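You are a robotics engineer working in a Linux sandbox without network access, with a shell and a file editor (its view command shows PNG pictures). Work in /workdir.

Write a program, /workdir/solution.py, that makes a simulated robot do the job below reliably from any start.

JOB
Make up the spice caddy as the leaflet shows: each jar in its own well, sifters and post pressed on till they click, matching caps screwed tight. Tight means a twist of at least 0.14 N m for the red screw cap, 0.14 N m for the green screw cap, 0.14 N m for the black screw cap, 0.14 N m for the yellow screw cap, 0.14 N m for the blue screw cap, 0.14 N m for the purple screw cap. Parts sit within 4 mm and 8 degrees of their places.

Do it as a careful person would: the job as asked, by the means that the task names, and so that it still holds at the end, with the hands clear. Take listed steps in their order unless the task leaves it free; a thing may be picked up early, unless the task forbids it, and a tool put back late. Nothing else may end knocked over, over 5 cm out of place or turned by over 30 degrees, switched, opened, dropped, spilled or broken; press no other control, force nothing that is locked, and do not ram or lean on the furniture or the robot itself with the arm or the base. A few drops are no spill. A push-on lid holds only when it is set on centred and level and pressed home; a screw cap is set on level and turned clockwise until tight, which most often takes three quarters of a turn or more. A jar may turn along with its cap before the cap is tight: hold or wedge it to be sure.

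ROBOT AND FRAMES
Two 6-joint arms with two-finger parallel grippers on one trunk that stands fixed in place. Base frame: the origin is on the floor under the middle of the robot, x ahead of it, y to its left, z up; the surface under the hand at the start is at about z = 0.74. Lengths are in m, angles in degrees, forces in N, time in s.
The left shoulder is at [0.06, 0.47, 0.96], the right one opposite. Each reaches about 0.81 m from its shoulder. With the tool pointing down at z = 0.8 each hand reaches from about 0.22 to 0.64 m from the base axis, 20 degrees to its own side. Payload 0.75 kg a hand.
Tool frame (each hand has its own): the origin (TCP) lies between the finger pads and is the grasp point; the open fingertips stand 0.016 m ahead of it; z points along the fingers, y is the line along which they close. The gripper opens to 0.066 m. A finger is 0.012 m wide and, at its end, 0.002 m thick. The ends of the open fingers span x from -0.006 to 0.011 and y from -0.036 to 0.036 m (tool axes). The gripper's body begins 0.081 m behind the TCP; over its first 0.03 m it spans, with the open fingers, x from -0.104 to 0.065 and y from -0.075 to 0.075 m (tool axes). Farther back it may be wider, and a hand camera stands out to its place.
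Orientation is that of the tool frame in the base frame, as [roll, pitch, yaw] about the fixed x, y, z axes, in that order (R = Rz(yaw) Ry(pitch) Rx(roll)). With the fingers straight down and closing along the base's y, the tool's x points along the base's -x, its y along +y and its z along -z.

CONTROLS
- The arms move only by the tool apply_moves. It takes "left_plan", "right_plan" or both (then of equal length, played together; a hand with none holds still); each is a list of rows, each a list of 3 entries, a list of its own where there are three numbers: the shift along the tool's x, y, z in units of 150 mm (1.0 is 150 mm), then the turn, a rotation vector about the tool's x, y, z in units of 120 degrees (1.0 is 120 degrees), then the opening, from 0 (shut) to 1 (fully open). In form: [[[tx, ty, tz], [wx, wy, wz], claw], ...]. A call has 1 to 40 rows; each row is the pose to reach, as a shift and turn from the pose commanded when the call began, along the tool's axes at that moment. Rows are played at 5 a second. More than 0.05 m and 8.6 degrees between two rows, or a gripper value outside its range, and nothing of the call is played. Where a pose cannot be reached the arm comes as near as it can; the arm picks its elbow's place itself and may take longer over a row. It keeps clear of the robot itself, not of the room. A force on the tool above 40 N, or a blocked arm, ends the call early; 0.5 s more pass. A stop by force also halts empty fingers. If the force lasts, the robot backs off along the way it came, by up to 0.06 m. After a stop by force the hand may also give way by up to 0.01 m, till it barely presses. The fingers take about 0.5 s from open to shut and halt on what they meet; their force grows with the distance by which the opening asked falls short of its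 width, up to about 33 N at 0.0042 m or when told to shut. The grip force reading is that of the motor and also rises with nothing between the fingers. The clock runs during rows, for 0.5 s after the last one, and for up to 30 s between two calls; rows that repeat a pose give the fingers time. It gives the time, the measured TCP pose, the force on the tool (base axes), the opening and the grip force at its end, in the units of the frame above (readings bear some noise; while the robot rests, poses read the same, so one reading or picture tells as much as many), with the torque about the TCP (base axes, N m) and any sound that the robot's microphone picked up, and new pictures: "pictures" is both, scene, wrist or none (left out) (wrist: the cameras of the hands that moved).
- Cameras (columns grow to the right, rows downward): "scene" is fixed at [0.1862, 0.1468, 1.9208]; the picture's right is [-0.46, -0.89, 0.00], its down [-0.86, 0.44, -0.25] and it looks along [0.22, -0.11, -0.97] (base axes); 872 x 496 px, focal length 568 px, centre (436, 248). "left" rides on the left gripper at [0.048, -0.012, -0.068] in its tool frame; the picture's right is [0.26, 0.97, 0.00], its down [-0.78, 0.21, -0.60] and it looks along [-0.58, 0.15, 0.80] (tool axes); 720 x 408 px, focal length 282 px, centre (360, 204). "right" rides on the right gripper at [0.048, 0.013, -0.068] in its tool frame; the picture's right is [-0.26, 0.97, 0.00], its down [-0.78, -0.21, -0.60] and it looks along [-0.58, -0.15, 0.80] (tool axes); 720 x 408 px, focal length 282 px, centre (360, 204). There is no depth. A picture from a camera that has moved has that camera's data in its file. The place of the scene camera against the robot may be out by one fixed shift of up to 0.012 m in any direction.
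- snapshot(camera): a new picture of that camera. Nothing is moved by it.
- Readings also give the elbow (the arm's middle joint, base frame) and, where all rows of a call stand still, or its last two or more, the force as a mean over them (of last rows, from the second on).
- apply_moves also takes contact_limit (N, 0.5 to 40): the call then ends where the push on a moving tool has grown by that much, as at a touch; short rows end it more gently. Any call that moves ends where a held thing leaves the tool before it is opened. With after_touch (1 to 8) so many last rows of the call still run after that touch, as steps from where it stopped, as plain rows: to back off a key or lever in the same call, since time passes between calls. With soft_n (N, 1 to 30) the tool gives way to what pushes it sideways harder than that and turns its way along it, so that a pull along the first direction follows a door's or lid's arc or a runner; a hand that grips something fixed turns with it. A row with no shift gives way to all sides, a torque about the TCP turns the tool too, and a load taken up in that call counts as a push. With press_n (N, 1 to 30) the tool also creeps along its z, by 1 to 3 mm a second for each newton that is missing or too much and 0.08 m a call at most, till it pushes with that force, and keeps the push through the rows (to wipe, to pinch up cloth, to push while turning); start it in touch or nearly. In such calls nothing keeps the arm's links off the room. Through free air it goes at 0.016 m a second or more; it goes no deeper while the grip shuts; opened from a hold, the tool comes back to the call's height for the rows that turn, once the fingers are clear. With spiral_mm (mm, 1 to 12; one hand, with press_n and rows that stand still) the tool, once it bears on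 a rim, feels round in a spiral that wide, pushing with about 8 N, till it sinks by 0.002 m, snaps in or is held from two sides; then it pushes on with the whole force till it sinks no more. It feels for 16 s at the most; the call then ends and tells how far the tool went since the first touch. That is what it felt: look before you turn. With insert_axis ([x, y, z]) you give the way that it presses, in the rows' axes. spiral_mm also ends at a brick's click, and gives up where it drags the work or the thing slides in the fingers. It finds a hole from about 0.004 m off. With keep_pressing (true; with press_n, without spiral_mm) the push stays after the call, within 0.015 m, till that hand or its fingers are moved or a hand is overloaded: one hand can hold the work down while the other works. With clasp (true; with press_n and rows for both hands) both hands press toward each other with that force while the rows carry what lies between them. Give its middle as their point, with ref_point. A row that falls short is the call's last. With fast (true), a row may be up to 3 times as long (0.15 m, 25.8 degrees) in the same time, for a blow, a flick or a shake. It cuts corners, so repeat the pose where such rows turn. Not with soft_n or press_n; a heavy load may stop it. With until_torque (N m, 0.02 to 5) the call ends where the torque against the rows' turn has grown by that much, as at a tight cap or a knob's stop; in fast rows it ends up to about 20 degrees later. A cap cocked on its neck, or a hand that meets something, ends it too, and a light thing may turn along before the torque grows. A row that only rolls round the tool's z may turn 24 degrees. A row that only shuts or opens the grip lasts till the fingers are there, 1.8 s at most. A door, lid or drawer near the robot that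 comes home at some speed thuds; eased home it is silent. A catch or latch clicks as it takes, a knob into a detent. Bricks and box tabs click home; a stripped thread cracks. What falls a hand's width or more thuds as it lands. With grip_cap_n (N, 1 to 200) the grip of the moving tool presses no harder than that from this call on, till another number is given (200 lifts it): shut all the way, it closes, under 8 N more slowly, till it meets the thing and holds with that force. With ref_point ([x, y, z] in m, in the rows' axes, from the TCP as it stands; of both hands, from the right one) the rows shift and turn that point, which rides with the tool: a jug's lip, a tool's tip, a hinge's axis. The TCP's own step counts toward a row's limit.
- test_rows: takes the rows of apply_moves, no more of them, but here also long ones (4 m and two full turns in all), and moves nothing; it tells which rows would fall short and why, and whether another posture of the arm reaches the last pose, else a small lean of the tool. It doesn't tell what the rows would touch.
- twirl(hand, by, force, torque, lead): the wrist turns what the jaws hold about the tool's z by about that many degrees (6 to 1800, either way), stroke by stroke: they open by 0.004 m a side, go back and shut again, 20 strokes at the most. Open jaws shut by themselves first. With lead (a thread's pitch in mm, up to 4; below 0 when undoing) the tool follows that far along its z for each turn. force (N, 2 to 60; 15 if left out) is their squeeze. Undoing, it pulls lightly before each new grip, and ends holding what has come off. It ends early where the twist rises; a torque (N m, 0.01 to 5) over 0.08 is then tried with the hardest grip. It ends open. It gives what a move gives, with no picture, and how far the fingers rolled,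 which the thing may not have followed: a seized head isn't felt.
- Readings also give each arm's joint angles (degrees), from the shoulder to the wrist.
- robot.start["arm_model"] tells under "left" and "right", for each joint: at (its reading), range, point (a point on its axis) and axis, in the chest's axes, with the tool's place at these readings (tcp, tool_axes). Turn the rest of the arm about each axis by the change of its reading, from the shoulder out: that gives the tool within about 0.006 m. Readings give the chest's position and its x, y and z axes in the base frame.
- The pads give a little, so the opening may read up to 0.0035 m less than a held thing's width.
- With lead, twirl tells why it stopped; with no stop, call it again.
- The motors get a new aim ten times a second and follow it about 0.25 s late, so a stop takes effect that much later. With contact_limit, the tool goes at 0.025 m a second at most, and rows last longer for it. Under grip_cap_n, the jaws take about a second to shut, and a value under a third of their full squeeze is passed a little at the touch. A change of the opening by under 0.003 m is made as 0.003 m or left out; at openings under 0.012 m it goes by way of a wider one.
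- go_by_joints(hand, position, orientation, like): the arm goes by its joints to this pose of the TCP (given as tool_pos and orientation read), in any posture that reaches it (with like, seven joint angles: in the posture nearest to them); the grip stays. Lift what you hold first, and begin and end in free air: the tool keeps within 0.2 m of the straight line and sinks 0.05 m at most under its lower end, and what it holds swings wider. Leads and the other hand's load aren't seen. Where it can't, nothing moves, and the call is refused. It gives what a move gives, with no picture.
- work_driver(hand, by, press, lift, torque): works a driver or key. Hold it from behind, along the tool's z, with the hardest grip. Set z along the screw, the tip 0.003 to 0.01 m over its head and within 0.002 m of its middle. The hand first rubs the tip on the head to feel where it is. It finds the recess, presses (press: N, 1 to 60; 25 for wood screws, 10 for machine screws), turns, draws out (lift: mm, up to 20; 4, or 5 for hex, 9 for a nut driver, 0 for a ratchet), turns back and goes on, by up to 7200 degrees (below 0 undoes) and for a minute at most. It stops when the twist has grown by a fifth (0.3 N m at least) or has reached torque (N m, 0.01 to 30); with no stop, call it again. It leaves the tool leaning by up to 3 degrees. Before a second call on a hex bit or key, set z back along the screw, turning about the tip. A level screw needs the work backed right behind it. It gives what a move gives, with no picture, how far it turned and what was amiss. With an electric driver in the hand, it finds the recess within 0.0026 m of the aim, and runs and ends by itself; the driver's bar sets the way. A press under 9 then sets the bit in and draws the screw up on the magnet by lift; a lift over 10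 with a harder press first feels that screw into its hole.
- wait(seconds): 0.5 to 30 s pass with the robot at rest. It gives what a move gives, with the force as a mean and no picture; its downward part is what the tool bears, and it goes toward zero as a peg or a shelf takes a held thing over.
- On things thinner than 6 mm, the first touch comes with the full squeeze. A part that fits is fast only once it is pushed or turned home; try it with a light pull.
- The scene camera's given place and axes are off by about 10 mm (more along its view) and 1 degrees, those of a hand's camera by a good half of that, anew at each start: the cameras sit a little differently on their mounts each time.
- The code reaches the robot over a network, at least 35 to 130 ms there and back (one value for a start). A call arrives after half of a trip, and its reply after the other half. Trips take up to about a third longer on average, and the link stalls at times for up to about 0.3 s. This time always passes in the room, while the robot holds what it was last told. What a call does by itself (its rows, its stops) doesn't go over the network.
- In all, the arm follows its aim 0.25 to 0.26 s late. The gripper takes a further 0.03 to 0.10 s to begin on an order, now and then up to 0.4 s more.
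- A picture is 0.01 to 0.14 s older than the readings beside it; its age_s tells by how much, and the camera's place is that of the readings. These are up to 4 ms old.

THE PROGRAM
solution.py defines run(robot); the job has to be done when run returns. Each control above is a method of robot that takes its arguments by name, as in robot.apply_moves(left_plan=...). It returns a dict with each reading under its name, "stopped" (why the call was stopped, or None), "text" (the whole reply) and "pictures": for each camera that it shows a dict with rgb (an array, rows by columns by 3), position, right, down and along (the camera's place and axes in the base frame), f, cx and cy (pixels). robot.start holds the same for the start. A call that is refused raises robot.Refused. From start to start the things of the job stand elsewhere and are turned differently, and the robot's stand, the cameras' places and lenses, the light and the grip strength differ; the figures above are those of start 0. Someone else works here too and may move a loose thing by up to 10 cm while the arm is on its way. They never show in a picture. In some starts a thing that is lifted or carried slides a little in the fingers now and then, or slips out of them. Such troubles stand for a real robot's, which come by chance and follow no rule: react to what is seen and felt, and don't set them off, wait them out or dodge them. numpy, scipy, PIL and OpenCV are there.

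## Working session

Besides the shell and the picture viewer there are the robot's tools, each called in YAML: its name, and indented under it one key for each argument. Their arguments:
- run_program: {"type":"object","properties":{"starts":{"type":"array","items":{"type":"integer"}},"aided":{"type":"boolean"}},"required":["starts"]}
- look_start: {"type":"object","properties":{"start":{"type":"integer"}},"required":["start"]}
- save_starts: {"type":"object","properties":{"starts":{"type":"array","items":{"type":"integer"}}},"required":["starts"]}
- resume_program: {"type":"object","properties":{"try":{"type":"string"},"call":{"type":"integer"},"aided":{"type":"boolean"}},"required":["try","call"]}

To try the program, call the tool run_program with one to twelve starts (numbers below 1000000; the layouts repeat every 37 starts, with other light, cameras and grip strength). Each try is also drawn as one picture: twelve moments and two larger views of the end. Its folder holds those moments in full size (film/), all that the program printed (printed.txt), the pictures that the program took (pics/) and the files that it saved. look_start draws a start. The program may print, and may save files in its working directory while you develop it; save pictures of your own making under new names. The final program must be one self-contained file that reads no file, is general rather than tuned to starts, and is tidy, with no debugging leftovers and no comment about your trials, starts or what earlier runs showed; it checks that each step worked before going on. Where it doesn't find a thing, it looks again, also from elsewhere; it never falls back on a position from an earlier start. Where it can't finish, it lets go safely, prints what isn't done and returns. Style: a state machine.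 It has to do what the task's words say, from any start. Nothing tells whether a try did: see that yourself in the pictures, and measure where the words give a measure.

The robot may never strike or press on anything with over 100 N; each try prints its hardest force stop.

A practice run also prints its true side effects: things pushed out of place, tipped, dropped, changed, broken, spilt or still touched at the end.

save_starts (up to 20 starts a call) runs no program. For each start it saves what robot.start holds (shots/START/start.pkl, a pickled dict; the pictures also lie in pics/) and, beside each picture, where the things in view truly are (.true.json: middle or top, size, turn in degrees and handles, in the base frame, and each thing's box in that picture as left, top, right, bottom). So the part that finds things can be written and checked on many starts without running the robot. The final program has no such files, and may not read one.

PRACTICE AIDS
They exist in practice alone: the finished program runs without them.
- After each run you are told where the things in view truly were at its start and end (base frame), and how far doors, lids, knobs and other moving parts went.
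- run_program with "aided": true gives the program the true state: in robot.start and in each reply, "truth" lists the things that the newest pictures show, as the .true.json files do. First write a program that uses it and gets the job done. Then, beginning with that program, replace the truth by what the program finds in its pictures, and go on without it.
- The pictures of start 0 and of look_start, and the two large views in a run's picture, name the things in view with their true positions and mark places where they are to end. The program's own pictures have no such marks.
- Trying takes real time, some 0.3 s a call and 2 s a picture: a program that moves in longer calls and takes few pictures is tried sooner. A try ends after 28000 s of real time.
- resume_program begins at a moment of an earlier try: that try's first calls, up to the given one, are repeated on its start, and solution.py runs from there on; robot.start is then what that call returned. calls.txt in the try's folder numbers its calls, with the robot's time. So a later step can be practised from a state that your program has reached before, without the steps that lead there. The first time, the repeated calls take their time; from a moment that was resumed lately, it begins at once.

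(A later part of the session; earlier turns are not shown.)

View /workdir/runs/025_start218/film.png

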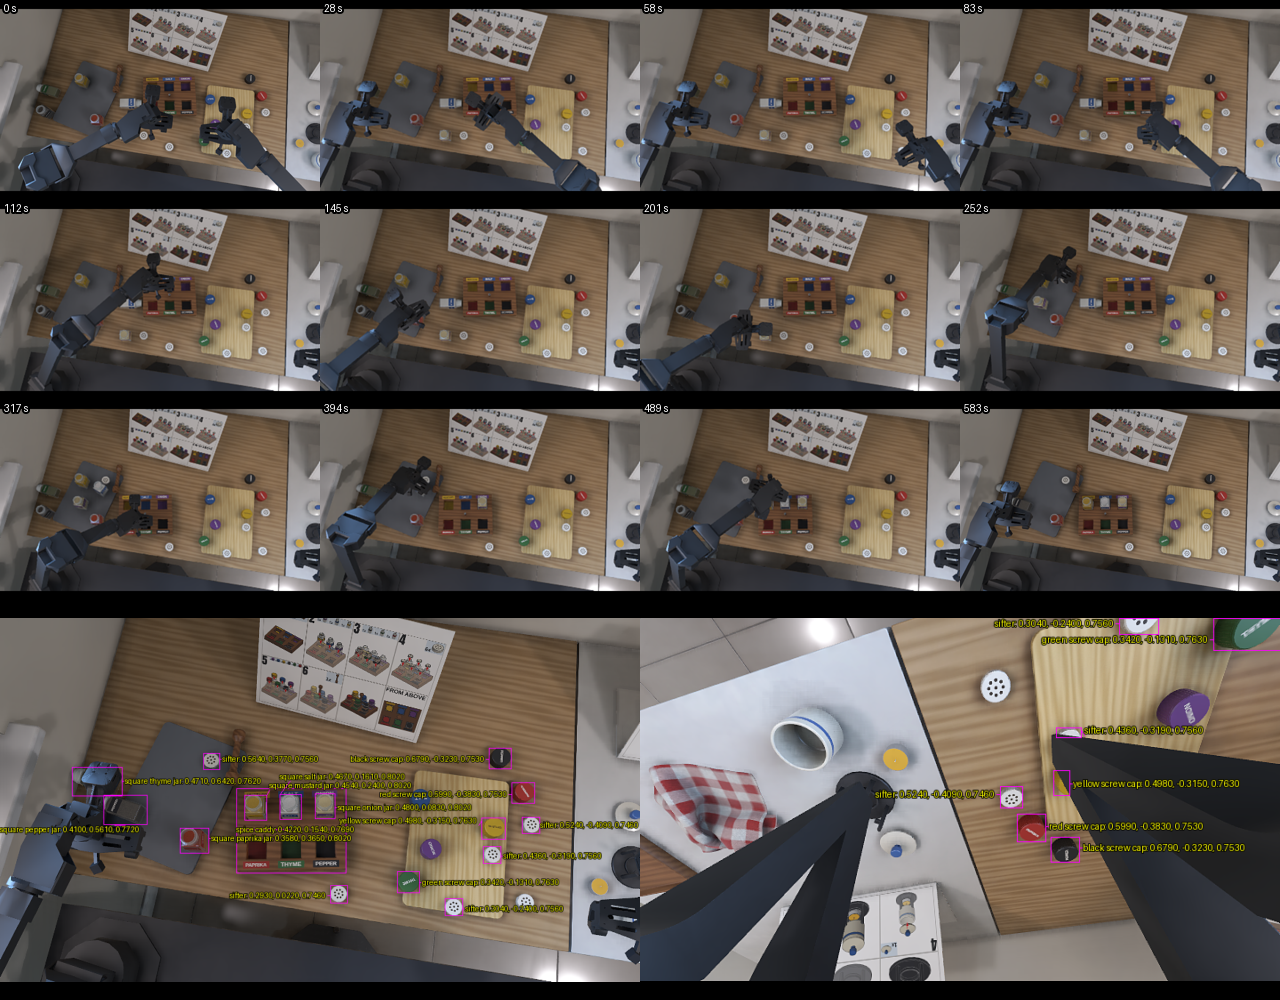

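```bash
cd /workdir && ls && wc -l src/* && cat src/h_job.py
```

```text
build.py
dev
pics
runs
shots
solution.py
src
src_bak_025
start0
v
   159 src/a_head.py
   193 src/b_print.py
   403 src/c_fit.py
   227 src/d_find.py
   220 src/e_arm.py
   486 src/f_plan.py
   249 src/g_scout.py
   452 src/h_job.py
  2389 total
# ---------------------------------------------------------------- the job

PRESS_FORCES = (9, 15, 20, 25, 30)
THREAD_PITCH, STROKE, TIGHT_TWIST = 0.003, rad(160), 0.38
SEATED_WITHIN = {"jar": (0.011, 0.007, 9), "sifter": (0.004, 0.006, 6), "cap": (0.004, 0.003, 6)}
PECKS = np.r_[np.zeros((2, 2)), 0.0026 * turn(2, rad([0, 180, 60, 240, 120, 300]))[:, :2, 0]]
SIDE_GLANCES = ((0.05, 0, -0.015), (0.035, 0, -0.01), (0.025, 0, 0), (-0.03, 0, -0.01))
ASKEW = rad(9)
PASSING_LINE = -0.07
MOST_STEPS = 1000


class Job:
    """The state machine: each state is a method that returns the next one."""

    def __init__(self, robot):
        self.arms = [Arm(robot, "right"), Arm(robot, "left")]
        self.arm = self.fitter = self.arms[1]
        self.room = Room(self.fitter)
        self.scout = Scout(self.room, self.arms)
        self.part, self.grasp, self.seat, self.goal, self.avoid = self.room.caddy, 0, None, None, ()
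        self.mapped = False

    # ---- taking stock

    def survey(self):
        """Calibrates both arms and finds everything on the table."""
        scout = self.scout
        for arm in self.arms:
            scout.calibrate_on_caddy(arm)
            scout.scan_side(arm, 10)
        scout.find_prints()
        scout.map_room()
        scout.find_prints()
        scout.find_post()
        self.mapped = True
        return self.choose

    def search(self):
        """Looks for a missing part patch by patch, outward from where it or its like was seen last."""
        scout, part, room = self.scout, self.part, self.room
        alike = [p.centre for p in room.things() if p.kind in (part.kind, "caddy")]
        likely = np.r_[(np.mean(alike, 0) if part.last_seen is None else part.last_seen)[:2], 0]
        patches = grid(room.front + np.arange(0.07, 0.5, 0.14), room.wall - np.arange(0.08, TABLE_WIDTH, 0.15), (0,))
        around = np.linspace(-0.06, 0.06, 5)
        for middle in [likely] + sorted(patches, key=lambda place: norm(place - likely)):
            self.arm = self.nearest_arm(middle)
            scout.scan(self.arm, grid(around, around, (TABLE + 0.05,)) + middle, 4)
            scout.find_prints()
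            scout.find_post()
            if part.pose is not None:
                return self.choose
        part.failures += 3
        raise Trouble(f"the {part} is nowhere to be seen")

    def choose(self):
        """Takes up the next part in the leaflet's order."""
        room, missing = self.room, self.scout.missing()
        if room.caddy.given_up:
            return self.finish
        if not self.mapped:
            return self.survey
        if missing:
            self.part = missing[0]
            return self.search
        self.scout.views, self.scout.sightings = [], []
        due = list(filter(room.is_due, room.loose))
        if not due:
            return self.finish
        berth = room.caddy.pose
        if well_reach(berth) > WELL_REACH and not any(p.done for p in room.loose[3:]):
            self.part, berth = room.caddy, caddy_berth(room)
        if berth is None:
            raise Trouble("there is no room for the caddy within reach")
        blockers = [p for p in in_the_way(room, berth) if p.failures < 5]
        D("berth", berth[:2, 3].round(3), *blockers) if blockers or berth is not room.caddy.pose else 0  #D
        if blockers:
            self.part = min(blockers, key=lambda p: (p.failures, tilt_of(p.pose) > 45))
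            self.seat, self.avoid = None, between(room.caddy.pose, berth, 4)
        elif berth is not room.caddy.pose:
            self.seat, self.avoid = berth, ()
        else:
            self.part = min(due, key=attrgetter("rank"))
            self.seat, self.avoid = room.seat_of(self.part), ()
            if room.on_seat(self.part):
                return self.check
        return self.plan

    # ---- fetching a part

    def plan(self):
        """Settles the arm and the grasp. What hems the part in, or lies where it is to be passed on, goes first."""
        room, part = self.room, self.part
        free = any(len(usable_grasps(room, arm, part, part.pose)[0]) for arm in self.arms)
        crowded = np.array([room.front + 0.07, PASSING_LINE]) if free else part.centre[:2]
        gaps = {p: norm(p.centre[:2] - crowded) for p in room.things([part]) if p in room.loose and not p.done}
        neighbours = [p for p in sorted(gaps, key=gaps.get)[:2] if gaps[p] < 0.15]
        aside = [*self.avoid, shift(*crowded, TABLE)]
        for mover, seat, avoid in [(part, self.seat, self.avoid)] + [(p, None, aside) for p in neighbours]:
            mover.last_seen = mover.centre
            plan = plan_move(room, self.arms, mover, seat, avoid)
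            if plan:
                part.failures += mover is not part
                self.part, self.avoid, (self.arm, self.grasp, self.seat) = mover, avoid, plan
                return self.approach
        self.arm = self.nearest_arm(part.centre)
        if part.failures % 3 == 1:
            for doubted in [part] + neighbours:
                self.scout.examine(self.arm, doubted, spread=LOOSE / 3)
        raise Trouble(f"there is no way to take the {part}")

    def approach(self):
        """Looks at the part again from just before it."""
        arm, part, grasps, views = self.arm, self.part, grasps_of(self.part.kind), []
        grasp, back = grasps.poses[self.grasp], shift(z=-BACK_OFF[part.kind])
        stops = arm.joints_for(part.pose @ grasp @ back @ frame(origin=[*SIDE_GLANCES, TCP]))
        handy = (joint_room(stops) > 0) & (self.room.clearance(arm, stops, WIDEST) > 0.015)
        for joints in [*stops[:-1][handy[:-1]][:1], stops[-1]]:
            self.scout.travel(arm, joints)
            views.append(arm.view())
        fit = self.scout.update(part, views)
        if not fit or not fit.evidence[-1].telling:
            self.scout.examine(arm, part, views[-1:])
            self.scout.travel(arm, arm.joints_for(part.pose @ grasp @ back))
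        if norm(part.centre - part.last_seen) > 0.012:
            part.moves += 1
            return self.choose
        arm.open_to(grasps.openings[self.grasp])
        return self.take

    def take(self):
        arm, part, grasps = self.arm, self.part, grasps_of(self.part.kind)
        self.grip(part.pose @ grasps.poses[self.grasp], grasps.widths[self.grasp])
        if part.kind == "caddy":
            return self.slide
        arm.held, arm.in_hand, arm.sounds = part, inv(grasps.squared[self.grasp]), ""
        self.goal, part.pose = part.pose, None
        arm.glide(shift(z=0.025) @ arm.pose, 0.012)
        return self.deliver

    def slide(self):
        arm, caddy = self.arm, self.part
        hold, bias = inv(caddy.pose) @ arm.pose, arm.bias
        for pushed in in_the_way(self.room, self.seat):
            pushed.lose()
        try:
            for _ in range(2):
                arm.glide(self.seat @ hold, 0.01)
        finally:
            arm.bias = bias
            self.room.move_caddy(on_table(arm.pose @ inv(hold)))
        self.let_go()
        self.scout.examine(arm, caddy)
        caddy.moves += 1
        caddy.failures += caddy.moves > 2
        return self.choose

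    def deliver(self):
        """Decides, from how the part really sits in the hand, whether it goes to its seat or is put down."""
        arm, part = self.arm, self.part
        measured = self.scout.check_hold(arm)
        slid_back = norm(centre_of(part.kind, arm.pose @ arm.in_hand) - centre_of(part.kind, self.goal)) < 0.012
        if slid_back:
            return self.set_down
        hold = inv(arm.in_hand)[None], np.array([arm.width]), np.zeros(1)
        if measured and self.seat is not None and not part.given_up:
            goal = best_place(self.room, arm, part, hold, self.room.seat_of(part))[2]
            if goal is not None:
                self.goal = goal
                return self.insert
        goal = best_place(self.room, arm, part, hold, None, self.avoid)[2]
        self.goal = self.goal if goal is None else goal
        self.hover(0.025)
        return self.set_down

    def set_down(self):
        arm, part = self.arm, self.part
        if self.lower(-0.0005, tolerance=0.004) > 0.012:
            raise Trouble(f"something is under the {part}")
        part.moves += 1
        self.let_go()
        part.pose = self.room.settled(part.kind, part.pose)
        if not self.scout.update(part, [arm.view()]):
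            self.scout.examine(arm, part)
        return self.choose

    # ---- fitting it

    def insert(self):
        """Measures the seat afresh and lowers the part onto it."""
        arm, part, room = self.arm, self.part, self.room
        sink, on_seat = SINK[part.kind], inv(room.seat_of(part)) @ self.goal
        self.scout.examine(arm, room.base_of(part), near=self.above_goal(HOVER[part.kind]))
        self.goal = room.seat_of(part) @ on_seat
        self.hover(HOVER[part.kind])
        if part.kind == "post":
            self.lower(HOVER["post"] - 0.022, tolerance=0.002, depth=0.005)
        axis = arm.in_hand[:3, 2]
        for aside in np.diff(PECKS, axis=0, prepend=0):
            self.goal = shift(*aside) @ self.goal
            self.lower(sink + 0.002, tolerance=0.0011, depth=0.002)
            high = self.lower(sink - 0.005, tolerance=0.0018, longest=0.004)
            if high < sink - 0.0025 and not arm.clicked:
                high = self.lower(-0.001, tolerance=0.004, longest=0.008)
            if high < 0.005 or arm.clicked:
                return self.press_home if part.kind in ("sifter", "post") else self.release
            arm.glide(shift(z=sink + 0.012) @ self.goal @ inv(arm.in_hand), 0.012)
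            self.recheck_hold()
            if axis @ arm.in_hand[:3, 2] < np.cos(ASKEW):
                break
        arm.glide(shift(z=HOVER[part.kind] - sink - 0.012) @ arm.pose, 0.012)
        raise Trouble(f"the {part} does not go in")

    def press_home(self):
        self.press_till_click(self.arm.in_hand[:3, 3], PRESS_FORCES[:-1])
        return self.release

    def release(self):
        self.let_go()
        self.part.home = self.arm.clicked
        return self.check

    def check(self):
        """Looks at how the part sits, and at what is left to do about it."""
        part = self.part
        if part.home and part.kind in ("sifter", "post"):
            part.pose, part.done = self.room.seat_of(part), True
            return self.choose
        if part.kind == "post":
            part.pose = self.room.seat_of(part)
            return self.tamp
        self.scout.examine(self.arm, part, spread=LOOSE / 3)
        aside, high, tilt = self.misfit()
        D(" check", part, "aside %.1f high %.1f tilt %.1f" % (aside * 1e3, high * 1e3, tilt), part.home)  #D
        if (np.array([aside, high, tilt]) > SEATED_WITHIN[part.kind]).any():
            part.failures += 1
            return self.plan if not part.given_up else self.choose
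        if part.kind == "jar":
            part.pose, part.done = self.room.seat_of(part), True
        return {"jar": self.choose, "sifter": self.tamp, "cap": self.reach_cap}[part.kind]

    def tamp(self):
        """Presses on the part's top with the shut fingertips."""
        arm, part = self.fitter, self.part
        self.arm, top = arm, carry(part.pose, UP * HEIGHTS[part.kind])
        goal = self.from_above(top, 0.0) @ shift(*-FINGERTIP)
        self.scout.travel(arm, arm.joints_for(arm.within_reach(shift(z=0.02) @ goal)))
        arm.open_to(0)
        arm.sounds = ""
        felt = arm.creep(shift(z=-0.008) @ goal, -UP, FINGERTIP, longest=0.008) > 0.002
        if felt:
            self.press_till_click(FINGERTIP, PRESS_FORCES)
        part.home = arm.clicked
        arm.glide(shift(z=0.03) @ goal)
        arm.open_to(WIDEST)
        if part.home:
            return self.check
        if not felt:
            part.lose()
        raise Trouble(f"the {part} did not click")

    def reach_cap(self):
        """Brings the open hand over the cap on its jar."""
        self.arm = arm = self.fitter
        self.scout.travel(arm, arm.joints_for(arm.within_reach(shift(z=0.035) @ self.round_cap())))
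        return self.screw

    def screw(self):
        """Turns the cap clockwise, stroke by stroke, till a fresh grip finds it tight."""
        arm, cap = self.arm, self.part
        for _ in range(8):
            arm.open_to(0.06)
            arm.roll_to(-STROKE, 20)
            if not self.scout.update(cap, [arm.view()]):
                raise Trouble(f"the {cap} is not to be seen on its jar")
            self.grip(self.round_cap(), 2 * CAP_RADIUS)
            arm.press(3)
            if cap.home and self.bears_twist():
                self.let_go()
                return self.check_cap
            cap.home = arm.roll_to(STROKE, until_torque=0.17) and self.bears_twist()
            turned = arm.read[5] + STROKE
            cap.pose = shift(z=-THREAD_PITCH * turned / rad(360)) @ cap.pose @ frame(turn(2, -turned))
            arm.press(0)
        raise Trouble(f"the {cap} does not get tight")

    def check_cap(self):
        """A tight cap is level and has gone down its thread."""
        cap = self.part
        self.scout.examine(self.arm, cap, spread=LOOSE / 3)
        _, high, tilt = self.misfit()
        D(" screwed", cap, "aside %.1f high %.1f tilt %.1f" % (_ * 1e3, high * 1e3, tilt))  #D
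        if high > -0.0015 or tilt > 6:
            raise Trouble(f"the {cap} is not down on its jar")
        cap.done = True
        return self.choose

    # ---- trouble and the end

    def setback(self, trouble):
        self.part.failures, self.part.trouble = self.part.failures + 1, str(trouble)
        self.arm.shunned.append(self.arm.read)
        return self.recover if self.part.failures < 2 * MOST_FAILURES else self.finish

    def recover(self):
        """Gets the hand clear after a step that failed, with the part if it is still held."""
        arm, part = self.arm, self.arm.held
        arm.ease_off()
        if part and arm.width < 0.008:
            part.last_seen, arm.held = arm.pose[:3, 3], None
        if not arm.held:
            self.let_go()
            return self.choose
        if arm.clicked:
            return self.release
        arm.glide(shift(z=0.03) @ arm.pose, 0.012)
        if part.failures % 2 == 0:
            self.seat = None
        return self.deliver if part.failures % 3 else self.abandon

    def abandon(self):
        """Lowers the held part over a free spot till it touches, however it hangs, and lets go."""
        arm, part = self.arm, self.arm.held
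        places, costs = standing_places(self.room, arm, part, [self.room.caddy.pose])
        goal = self.from_above(places[costs.argmin(), :3, 3] + UP * 0.02, arm.read[5])
        self.scout.travel(arm, arm.joints_for(arm.within_reach(shift(z=HEIGHTS[part.kind]) @ goal)))
        arm.creep(arm.within_reach(goal), -UP, tolerance=0.01, longest=0.01)
        self.let_go()
        part.lose()
        return self.choose

    def finish(self):
        """Puts down what is still held, takes both hands out of the way and tells what is not done."""
        for self.arm in self.arms * 2:
            try:
                if self.arm.held:
                    self.abandon()
                self.scout.park(self.arm)
            except (Trouble, self.arm.robot.Refused) as trouble:
                print(f"The {self.arm.side} arm is not parked: {trouble}")
        for part in self.room.loose:
            if not part.done:
                print(f"Not done: the {part} ({part.trouble or self.room.caddy.trouble or 'an earlier step is open'})")
        return None

    # ---- motions and measures that the states share

    def nearest_arm(self, point):
        return min(self.arms, key=lambda arm: norm(arm.shoulder - point))

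    def above_goal(self, height):
        """The posture that holds the part this high over where it is to go."""
        return self.arm.joints_for(self.arm.within_reach(shift(z=height) @ self.goal @ inv(self.arm.in_hand)))

    def hover(self, height):
        """Holds the part over where it is to go, once it has stopped shifting in the fingers."""
        for _ in range(3):
            self.scout.travel(self.arm, self.above_goal(height))
            if self.recheck_hold() < 0.003:
                break

    def recheck_hold(self):
        """Gives how far the part has shifted in the fingers; if a round one has spun, its goal spins along."""
        before = self.arm.in_hand
        self.scout.check_hold(self.arm)
        change = inv(before) @ self.arm.in_hand
        if self.part.kind != "jar":
            self.goal = self.goal @ frame(turn(2, yaw_of(change)))
        return norm(change[:3, 3])

    def lower(self, height, **care):
        """Lowers the held part to this height over where it is to go; gives the height it got to."""
        arm = self.arm
        return height + arm.creep(shift(z=height) @ self.goal @ inv(arm.in_hand), -UP, arm.in_hand[:3, 3], **care)

    def round_cap(self):
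        """The tool pose that begins a stroke, with the fingertips clear of the jar's shoulders."""
        return self.from_above(self.part.centre + UP * 0.007, -STROKE) @ shift(x=-0.001)

    def from_above(self, point, roll):
        """The tool pose that points straight down at a point, with the last joint at roll."""
        joints = self.arm.joints_for(self.arm.within_reach(frame(pointing(0), point)))
        return frame(self.arm.tool_at(np.r_[joints[:5], roll])[:3, :3], point)

    def misfit(self):
        """How far the part is beside and above its seat, and by how many degrees it leans."""
        offset = (self.part.pose - self.room.seat_of(self.part))[:3, 3]
        return norm(offset[:2]), offset[2], tilt_of(self.part.pose)

    def grip(self, goal, width):
        """Brings the open fingers to the goal and shuts them on something of this width."""
        arm = self.arm
        short = arm.creep(goal, goal[:3, 2], tolerance=0.0013)
        if short > 0.004:
            raise Trouble(f"the fingers did not get round the {self.part}")
        if short > 0.001:
            arm.press(0)
        if short < -0.003:
            arm.creep(goal, -goal[:3, 2], tolerance=0.0013, depth=0.002)
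        arm.open_to(0)
        D(" grip", arm.width)  #D
        if not -0.004 < arm.width - width < 0.0015:
            raise Trouble(f"the fingers did not close on the {self.part}")

    def let_go(self):
        """Takes the push off, opens a little, backs off and opens wide."""
        arm, room = self.arm, self.room
        arm.press(0)
        if arm.held:
            arm.held.pose, arm.held = arm.pose @ arm.in_hand, None
        arm.open_to(arm.width + 0.012)
        if room.clearance(arm, arm.read[None], WIDEST)[0] < 0.02:
            ways = unit(UP * np.array([[0], [1], [9]]) - arm.pose[:3, 2]) * BACK_OFF[self.part.kind]
            ends = [arm.within_reach(shift(*way) @ arm.pose) for way in ways]
            clear = [room.clearance(arm, arm.joints_for(between(arm.pose, end, 5)[1:]), arm.width, [self.part]).min()
                     for end in ends]
            arm.glide(ends[np.argmax(np.minimum(clear, 0.012) - (0, 0.003, 0.005))], 0.015)
        arm.open_to(WIDEST)

    def press_till_click(self, point, forces):
        """Presses ever harder, unless the part gives way without a click."""
        arm, lowest = self.arm, self.arm.pose[2, 3] - SINK[self.part.kind]
        for force in forces:
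            if not arm.clicked and arm.pose[2, 3] > lowest:
                arm.press(force, point)
                D("  press", force, arm.force, arm.pose[2, 3].round(4), arm.sounds)  #D

    def bears_twist(self):
        """Turns on by small steps; gives whether the cap then holds against the full twist."""
        arm = self.arm
        for _ in range(14):
            arm.roll_to(min(arm.aim[5] + rad(1.3), JOINT_HIGH[5]))
            D("  twist", deg(arm.read[5]).round(1), deg(arm.aim - arm.read)[5].round(1), arm.twist, arm.width)  #D
            if arm.twist >= TIGHT_TWIST:
                return True
        return False


def run(robot):
    job = Job(robot)
    state = job.choose
    for step in itertools.count():
        if step > MOST_STEPS and state == job.choose:
            state = job.finish
        try:
            D("STATE", state.__name__, job.part, job.arm.side)  #D
            state = state()
        except (Trouble, robot.Refused, np.linalg.LinAlgError, cv2.error) as trouble:
            D("TROUBLE", job.part, trouble)  #D
            state = job.setback(trouble)
        if state is None:
            return
```

```bash
cd /workdir && cat src/a_head.py src/e_arm.py
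```

```text
"""Makes up the spice caddy: six jars, six sifters, six caps and the post, in the leaflet's order.

The hand cameras find every part by its print or outline and calibrate the arms on the way.
The left hand does all the fitting, straight from above; the caddy is slid within its reach
first, and parts that it cannot take as they lie are stood up or passed over the table.
"""
import itertools
from functools import lru_cache
from operator import attrgetter, itemgetter

import cv2
import numpy as np
from numpy.linalg import inv, norm

cv2.setNumThreads(1)
rad, deg, by_cost, by_support = np.radians, np.degrees, itemgetter(0), attrgetter("support")

TABLE = 0.74
TABLE_WIDTH = 1.204
PAD, PAD_HALF = 0.01, np.array([0.165, 0.115])
LEAFLET_HALF, LEAFLET_LEAN, LEAFLET_MARGIN = (0.15, 0.21), rad(34), 0.015
SPICES = ("ONION", "SALT", "MUSTARD", "PEPPER", "THYME", "PAPRIKA")
WELLS = {spice: np.array([0.08 - 0.08 * (i % 3), 0.046 if i < 3 else -0.046, 0.0])
         for i, spice in enumerate(SPICES)}
CADDY_HALF = np.array([0.125, 0.095])
CADDY_TOP, WELL_FLOOR, PIN_TOP = 0.0368, 0.010, 0.058
JAR_HALF, JAR_BODY, JAR_TOP = 0.0218, 0.083, 0.104
SIFTER_RADIUS, SIFTER_TOP = 0.019, 0.012
CAP_RADIUS, CAP_TOP = 0.0228, 0.026
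POST_PROFILE = ((0, .0162), (.023, .0162), (.034, .0092), (.11, .0081), (.115, .011), (.12, .0145),
                (.125, .0163), (.136, .016), (.141, .013), (.1435, .007), (.1445, .002))
POST_TOP = POST_PROFILE[-1][0]
UP = np.array([0.0, 0.0, 1.0])


# ---------------------------------------------------------------- geometry

def turn(axis, angle):
    """Rotation matrices about a coordinate axis (0, 1 or 2), for one angle or an array."""
    i, j = (axis + 1) % 3, (axis + 2) % 3
    out = np.zeros(np.shape(angle) + (3, 3))
    out[..., axis, axis] = 1
    out[..., i, i] = out[..., j, j] = np.cos(angle)
    out[..., j, i] = np.sin(angle)
    out[..., i, j] = -out[..., j, i]
    return out


def frame(rotation=np.eye(3), origin=(0, 0, 0)):
    shape = np.broadcast_shapes(np.shape(rotation)[:-2], np.shape(origin)[:-1])
    out = np.zeros(shape + (4, 4))
    out[..., :3, :3], out[..., :3, 3], out[..., 3, 3] = rotation, origin, 1
    return out


def shift(x=0.0, y=0.0, z=0.0):
    return frame(origin=(x, y, z))


def carry(pose, points):
    """Points given in a frame (or in each of several), in the frame's parent."""
    points = np.asarray(points, float)
    if points.ndim == 1:
        return pose[..., :3, :3] @ points + pose[..., :3, 3]
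    return points @ np.swapaxes(pose[..., :3, :3], -1, -2) + pose[..., None, :3, 3]


def unit(v):
    return v / (norm(v, axis=-1, keepdims=True) + 1e-12)


def from_rotvec(v):
    return cv2.Rodrigues(np.array(v, float))[0]


def to_rotvec(rotation):
    skew = (rotation - rotation.T)[[2, 0, 1], [1, 2, 0]] / 2
    return unit(skew) * np.arctan2(norm(skew), (np.trace(rotation) - 1) / 2)


def from_twist(v):
    return frame(from_rotvec(v[:3]), v[3:6])


def to_twist(pose):
    return np.r_[to_rotvec(pose[:3, :3]), pose[:3, 3]]


def swing(a, b):
    """The least rotation that takes the direction a to the direction b."""
    axis = np.cross(a, b)
    return from_rotvec(unit(axis) * np.arctan2(norm(axis), np.dot(a, b)))


def tilt_of(pose):
    return deg(np.arccos(np.clip(pose[..., 2, 2], -1, 1)))


def yaw_of(pose):
    return np.arctan2(pose[..., 1, 0], pose[..., 0, 0])


def levelled(pose):
    """The pose turned so that its most nearly vertical axis is vertical."""
    k = np.argmax(abs(pose[2, :3]))
    return frame(swing(pose[:3, k], UP * np.sign(pose[2, k])) @ pose[:3, :3], pose[:3, 3])


def on_table(pose):
    return frame(turn(2, yaw_of(pose)), np.r_[pose[:2, 3], TABLE])


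def grid(*axes):
    return np.stack(np.meshgrid(*axes, indexing="ij"), -1).reshape(-1, len(axes))


# ---------------------------------------------------------------- kinematics

SHOULDERS = {"left": np.array([0.06, 0.47, 0.96]), "right": np.array([0.06, -0.47, 0.96])}
UPPER_ARM, FOREARM, HAND = np.array([0.05955, 0.0, 0.3]), 0.3, 0.199744
FLANGE = np.array([[0.0, 0, 1], [0, 1, 0], [-1, 0, 0]])
JOINT_LOW, JOINT_HIGH = rad([-170, -95, 26, -165, 14, -166]), rad([170, 70, 160, 165, 119, 166])


def pointing(yaw, lean=0.0, roll=0.0):
    """The tool pointing down, leant outward along the heading yaw and rolled about its z."""
    return turn(2, yaw) @ turn(1, np.pi - lean) @ turn(2, roll)


def elbow_of(side, q):
    return SHOULDERS[side] + turn(2, q[..., 0]) @ turn(1, q[..., 1]) @ UPPER_ARM


def forward(side, q):
    fore = turn(2, q[..., 0]) @ turn(1, q[..., 1] + q[..., 2] - np.pi / 2)
    tool = fore @ turn(0, q[..., 3]) @ turn(1, q[..., 4]) @ turn(0, q[..., 5]) @ FLANGE
    return frame(tool, elbow_of(side, q) + fore[..., 0] * FOREARM + tool[..., 2] * HAND)


def inverse(side, pose):
    """Joint angles for tool poses; out of reach the arm comes out straight, past its limits."""
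    wrist = pose[..., :3, 3] - pose[..., :3, 2] * HAND - SHOULDERS[side]
    span, upper = norm(wrist, axis=-1), norm(UPPER_ARM)
    waist, rise = np.arctan2(wrist[..., 1], wrist[..., 0]), np.arcsin(wrist[..., 2] / span)
    near = np.arccos(np.clip((upper ** 2 + span ** 2 - FOREARM ** 2) / (2 * upper * span), -1, 1))
    far = np.arccos(np.clip((FOREARM ** 2 + span ** 2 - upper ** 2) / (2 * FOREARM * span), -1, 1))
    lift = np.pi / 2 - rise - near - np.arctan2(UPPER_ARM[0], UPPER_ARM[2])
    rest = turn(1, rise - far) @ turn(2, -waist) @ pose[..., :3, :3] @ FLANGE.T
    return np.stack([waist, lift, far - rise + np.pi / 2 - lift,
                     np.arctan2(rest[..., 1, 0], -rest[..., 2, 0]),
                     np.arccos(np.clip(rest[..., 0, 0], -1, 1)),
                     np.arctan2(rest[..., 0, 1], rest[..., 0, 2])], -1)


def joint_room(q):
    """How far the joints are from the nearest limit."""
    return np.minimum(q - JOINT_LOW, JOINT_HIGH - q).min(-1)


# ---------------------------------------------------------------- arms

# What an arm's readings may be out by: its joints, its camera's mount and its base.
ERROR_SPREAD = np.array([.016, .008, .008, .05, .025, .035, .007, .007, .007, .004, .004, .006,
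                         .004, .007, 1e-5, .004, .003, .002])
PLAY, SAG = rad([0.5, 1.45, 0.8, 0.15, 0, 0.5]) / 2, rad([0, -0.35, 0, 0, 0, 0])
STIFFNESS = np.array([2, 4.7, 3.5, 1.6, 1.6, 0.5]) / rad(1)
WIDEST = 0.066
TCP, FINGERTIP = np.zeros(3), np.array([0.003, 0, 0.016])


class Trouble(Exception):
    """A step did not work out; the job takes stock and tries again."""


def between(first, last, count):
    """Poses evenly spaced on the straight way from one to another, both included."""
    spin = to_rotvec(last[:3, :3] @ first[:3, :3].T)
    return np.array([frame(from_rotvec(spin * t) @ first[:3, :3], first[:3, 3] + (last - first)[:3, 3] * t)
                     for t in np.linspace(0, 1, count)])


def resampled(points, lengths):
    """The polyline cut into equal pieces no longer than 1, given the lengths of its sections."""
    run = np.r_[0, np.cumsum(lengths + 1e-9)]
    at = np.linspace(0, run[-1], int(run[-1]) + 2)
    return np.transpose([np.interp(at, run, column) for column in np.transpose(points)])


def in_steps(path, step):
    return resampled(path, abs(np.diff(path, axis=0)).max(1) / step)


class Arm:
    """One arm, steered by its joint readings so as to make up for its play and softness."""

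    def __init__(self, robot, side):
        self.robot, self.side, self.shoulder = robot, side, SHOULDERS[side]
        self.errors = np.zeros(len(ERROR_SPREAD))
        self.claw, self.held, self.in_hand, self.sounds = 1.0, None, None, ""
        self.shunned, self.way_back, self.wedging = [], None, False
        self.note(robot.start)
        self.aim, self.bias = self.read, SAG
        picture = robot.start["pictures"][side]
        u, _, v = np.linalg.svd(np.c_[picture["right"], picture["down"], picture["along"]])
        self.given_mount = inv(forward(side, self.read)) @ frame(u @ v, picture["position"])
        self.last_view = View(self, picture)

    def note(self, reply):
        roll, pitch, yaw = rad(reply[self.side + "_orientation"])
        rotation = turn(2, yaw) @ turn(1, pitch) @ turn(0, roll)
        self.read = inverse(self.side, frame(rotation, reply[self.side + "_tool_pos"]))
        self.force, self.twist = np.array(reply[self.side + "_contact_force"]), reply[self.side + "_ft_torque"][2]
        self.width = reply[self.side + "_width"]
        self.sounds += str(reply.get("heard") or "")
        self.reply = reply  #D

    def base(self, errors):
        return shift(*self.shoulder) @ from_twist(errors[12:]) @ shift(*-self.shoulder)

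    def camera_at(self, read, errors):
        return self.base(errors) @ forward(self.side, read + errors[:6]) @ self.given_mount @ from_twist(errors[6:12])

    def tool_at(self, read):
        return self.base(self.errors) @ forward(self.side, read + self.errors[:6])

    def joints_for(self, pose):
        return inverse(self.side, inv(self.base(self.errors)) @ pose) - self.errors[:6]

    def reaches(self, pose):
        return joint_room(self.joints_for(pose)) > 0

    def within_reach(self, pose):
        """The pose, drawn in level toward the shoulder if it is too far away."""
        wrist = carry(pose, -UP * HAND) - self.shoulder
        excess = norm(wrist[:2]) - np.sqrt(max(0.596 ** 2 - wrist[2] ** 2, 0))
        return shift(*-unit(wrist[:2]) * max(excess, 0)) @ pose

    @property
    def mount(self):
        return self.given_mount @ from_twist(self.errors[6:12])

    @property
    def pose(self):
        return self.tool_at(self.read)

    @property
    def clicked(self):
        """Whether something has clicked home, and has not popped off again."""
        return max(self.sounds.rfind("snap"), self.sounds.rfind("click")) > self.sounds.rfind("pop")

    @property
    def slack(self):
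        return np.clip(self.aim - self.read - self.bias, -PLAY, PLAY)

    def jacobian(self, point):
        """How each joint turns the tool and moves a point that rides with it (base axes)."""
        here, moved = self.pose, self.tool_at(self.read + np.eye(6) * 1e-5)
        return 1e5 * np.transpose([np.r_[to_rotvec(m[:3, :3] @ here[:3, :3].T), carry(m - here, point)] for m in moved])

    def play(self, aims, **options):
        """Sends joint aims as rows. Any stop but the one asked for is trouble."""
        steps = inv(forward(self.side, self.aim)) @ forward(self.side, np.array(aims))
        twists = np.unwrap([to_twist(step) for step in steps], axis=0)
        rows = [[(t[3:] / 0.15).tolist(), (deg(t[:3]) / 120).tolist(), self.claw] for t in twists]
        reply = self.robot.apply_moves(**{self.side + "_plan": rows}, **options)
        self.note(reply)
        first, self.aim = self.aim, self.read if reply["stopped"] else aims[-1]
        if reply["stopped"] and "torque" not in reply["stopped"]:
            path = in_steps(np.r_[[first], aims] - self.bias, rad(0.5))
            reached = norm(path - self.read, axis=1).argmin()
            self.way_back = path[max(0, reached - 12):reached + 1][::-1]
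            raise Trouble(reply["stopped"])
        return reply

    def sweep(self, aims, step=0.04):
        """Goes through joint aims in rows of at most step (m)."""
        aims = in_steps(np.r_[[self.aim], aims], rad(1))
        poses = forward(self.side, aims)
        change = np.diff(poses, axis=0)
        rows = resampled(aims, np.maximum(norm(change[:, :3, 3], axis=1) / step,
                                          norm(change[:, :3, :3], axis=(1, 2)) / rad(8.2) / np.sqrt(2)))[1:]
        for part in np.array_split(rows, (len(rows) + 20) // 21):
            self.play(part)

    def learn(self, motion, gain):
        """Updates how far the aims must lie beyond the readings, given which way each joint ran."""
        miss = self.aim - self.read - self.bias
        self.bias = self.bias + gain * (miss - np.where(motion != 0, motion * PLAY, np.clip(miss, -PLAY, PLAY)))

    def follow(self, path, step=0.04):
        path = in_steps(np.r_[[self.read], path], rad(0.5))
        slacks = [self.slack]
        for motion in np.diff(path, axis=0):
            slacks.append(np.clip(slacks[-1] + 2 * motion, -PLAY, PLAY))
        self.sweep((path + self.bias + slacks)[1:], step)
        if abs(self.read - path[-1]).max() > rad(7):
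            D("short", deg(self.read - path[-1]).round(1), self.reply["text"][:300])  #D
            self.aim, self.bias = self.read, SAG
            raise Trouble("the arm fell short")
        motion = path[-1] - path[max(-len(path), -8)]
        self.learn(np.sign(motion) * (abs(motion) > rad(0.3)), 0.5)

    def resync(self):
        """In free air, a large bias means that the commanded pose is not where it is thought to be."""
        if abs(self.bias - SAG)[[0, 1, 2, 4]].max() > rad(2):
            D("resync", deg(self.bias).round(1))  #D
            self.aim, self.bias = self.aim - self.bias + SAG, SAG

    def glide(self, goal, step=0.025):
        path = self.joints_for(between(self.pose, self.within_reach(goal), 8)[1:])
        self.follow(np.clip(path, JOINT_LOW - rad(3), JOINT_HIGH + rad(3)), step)

    def nudge(self, goal, point, way, push=0.0):
        """One small step, made with as few of the big joints as will do; gives how far it is meant to go."""
        before, slack, slopes = self.read, self.slack, self.jacobian(point)
        wanted, best = self.joints_for(goal) - before, (np.inf,)
        weighted = np.r_[slopes[:3] / rad(0.8), (np.eye(3) - 0.75 * np.outer(way, way)) @ slopes[3:] / 0.0003]
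        for big in grid((0, 1), (0, 1), (0, 1)):
            motion = np.linalg.lstsq(weighted * np.r_[big, 1, 1, 1], weighted @ wanted, rcond=1e-4)[0]
            unrest = big @ np.where((motion * slack)[:3] < 0, 1.5, 0.3)
            best = min(best, (norm(weighted @ (motion - wanted)) ** 2 + unrest, motion), key=by_cost)
        motion = best[1]
        self.sweep([before + motion + self.bias + np.clip(slack + 12 * motion, -PLAY, PLAY)
                    + push * way @ slopes[3:] / STIFFNESS], 0.009)
        if not push:
            self.learn(np.sign(self.read - before) * (abs(self.read - before) > rad(0.15)), 0.3)
        return way @ slopes[3:] @ motion

    def creep(self, goal, way, point=TCP, tolerance=0.0015, longest=0.02, depth=0.001):
        """Steps along way to the goal, keeping a point on the line; gives how far short it stalled."""
        def offsets():
            error = carry(goal - self.pose, point)
            return error @ way, norm(error - error @ way * way)

        push, (ahead, aside) = 0.0, offsets()
        trace = []  #D
        for count in range(16):
            in_line = aside < tolerance * max(1, count / 8)
            if (ahead < depth and in_line) or push > 6:
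                break
            step = min(max(ahead * 0.6, 0.003), ahead, longest) if in_line else min((ahead - 0.001) / 2, longest)
            step = max(step, 0.0016) if in_line else max(step, min(0, ahead + 0.002))
            meant = self.nudge(shift(*way * (step - ahead)) @ goal, point, way, push)
            before, (ahead, aside) = ahead, offsets()
            stuck = meant > 0.0007 and before - ahead < meant / 4
            push = (push + (4 if self.force @ way < -7 else 1.5)) * stuck
            trace.append("%.1f/%.1f" % (ahead * 1e3, aside * 1e3))  #D
        D("  creep", *trace, self.force.round())  #D
        return ahead

    def press(self, force, point=TCP):
        """Bears straight down with about that force (N) from where the tool is."""
        load = -force * self.jacobian(point)[5] / STIFFNESS
        self.sweep([self.read + self.bias + load + np.sign(load) * PLAY * (0, 1, 1, 0, 0, 0)], 0.01)

    def ease_off(self):
        """Stops pushing, and goes a little way back if something stopped the last move."""
        way_back, self.way_back, self.bias = self.way_back, None, SAG
        if way_back is None:
            self.press(0)
        else:
            self.follow(way_back, 0.012)

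    def roll_to(self, angle, step=10, **options):
        """Turns the last joint alone, by step degrees a row; gives whether that was stopped."""
        ends = np.array([self.aim, np.r_[self.aim[:5], angle]])
        return bool(self.play(in_steps(ends, rad(step))[1:], **options)["stopped"])

    def open_to(self, width):
        claw, self.claw = self.claw, float(min(1, width / WIDEST))
        if claw != self.claw:
            self.play([self.aim])

    def view(self):
        picture = self.play([self.aim], pictures="wrist")["pictures"][self.side]
        self.last_view = View(self, picture)
        return self.last_view
```

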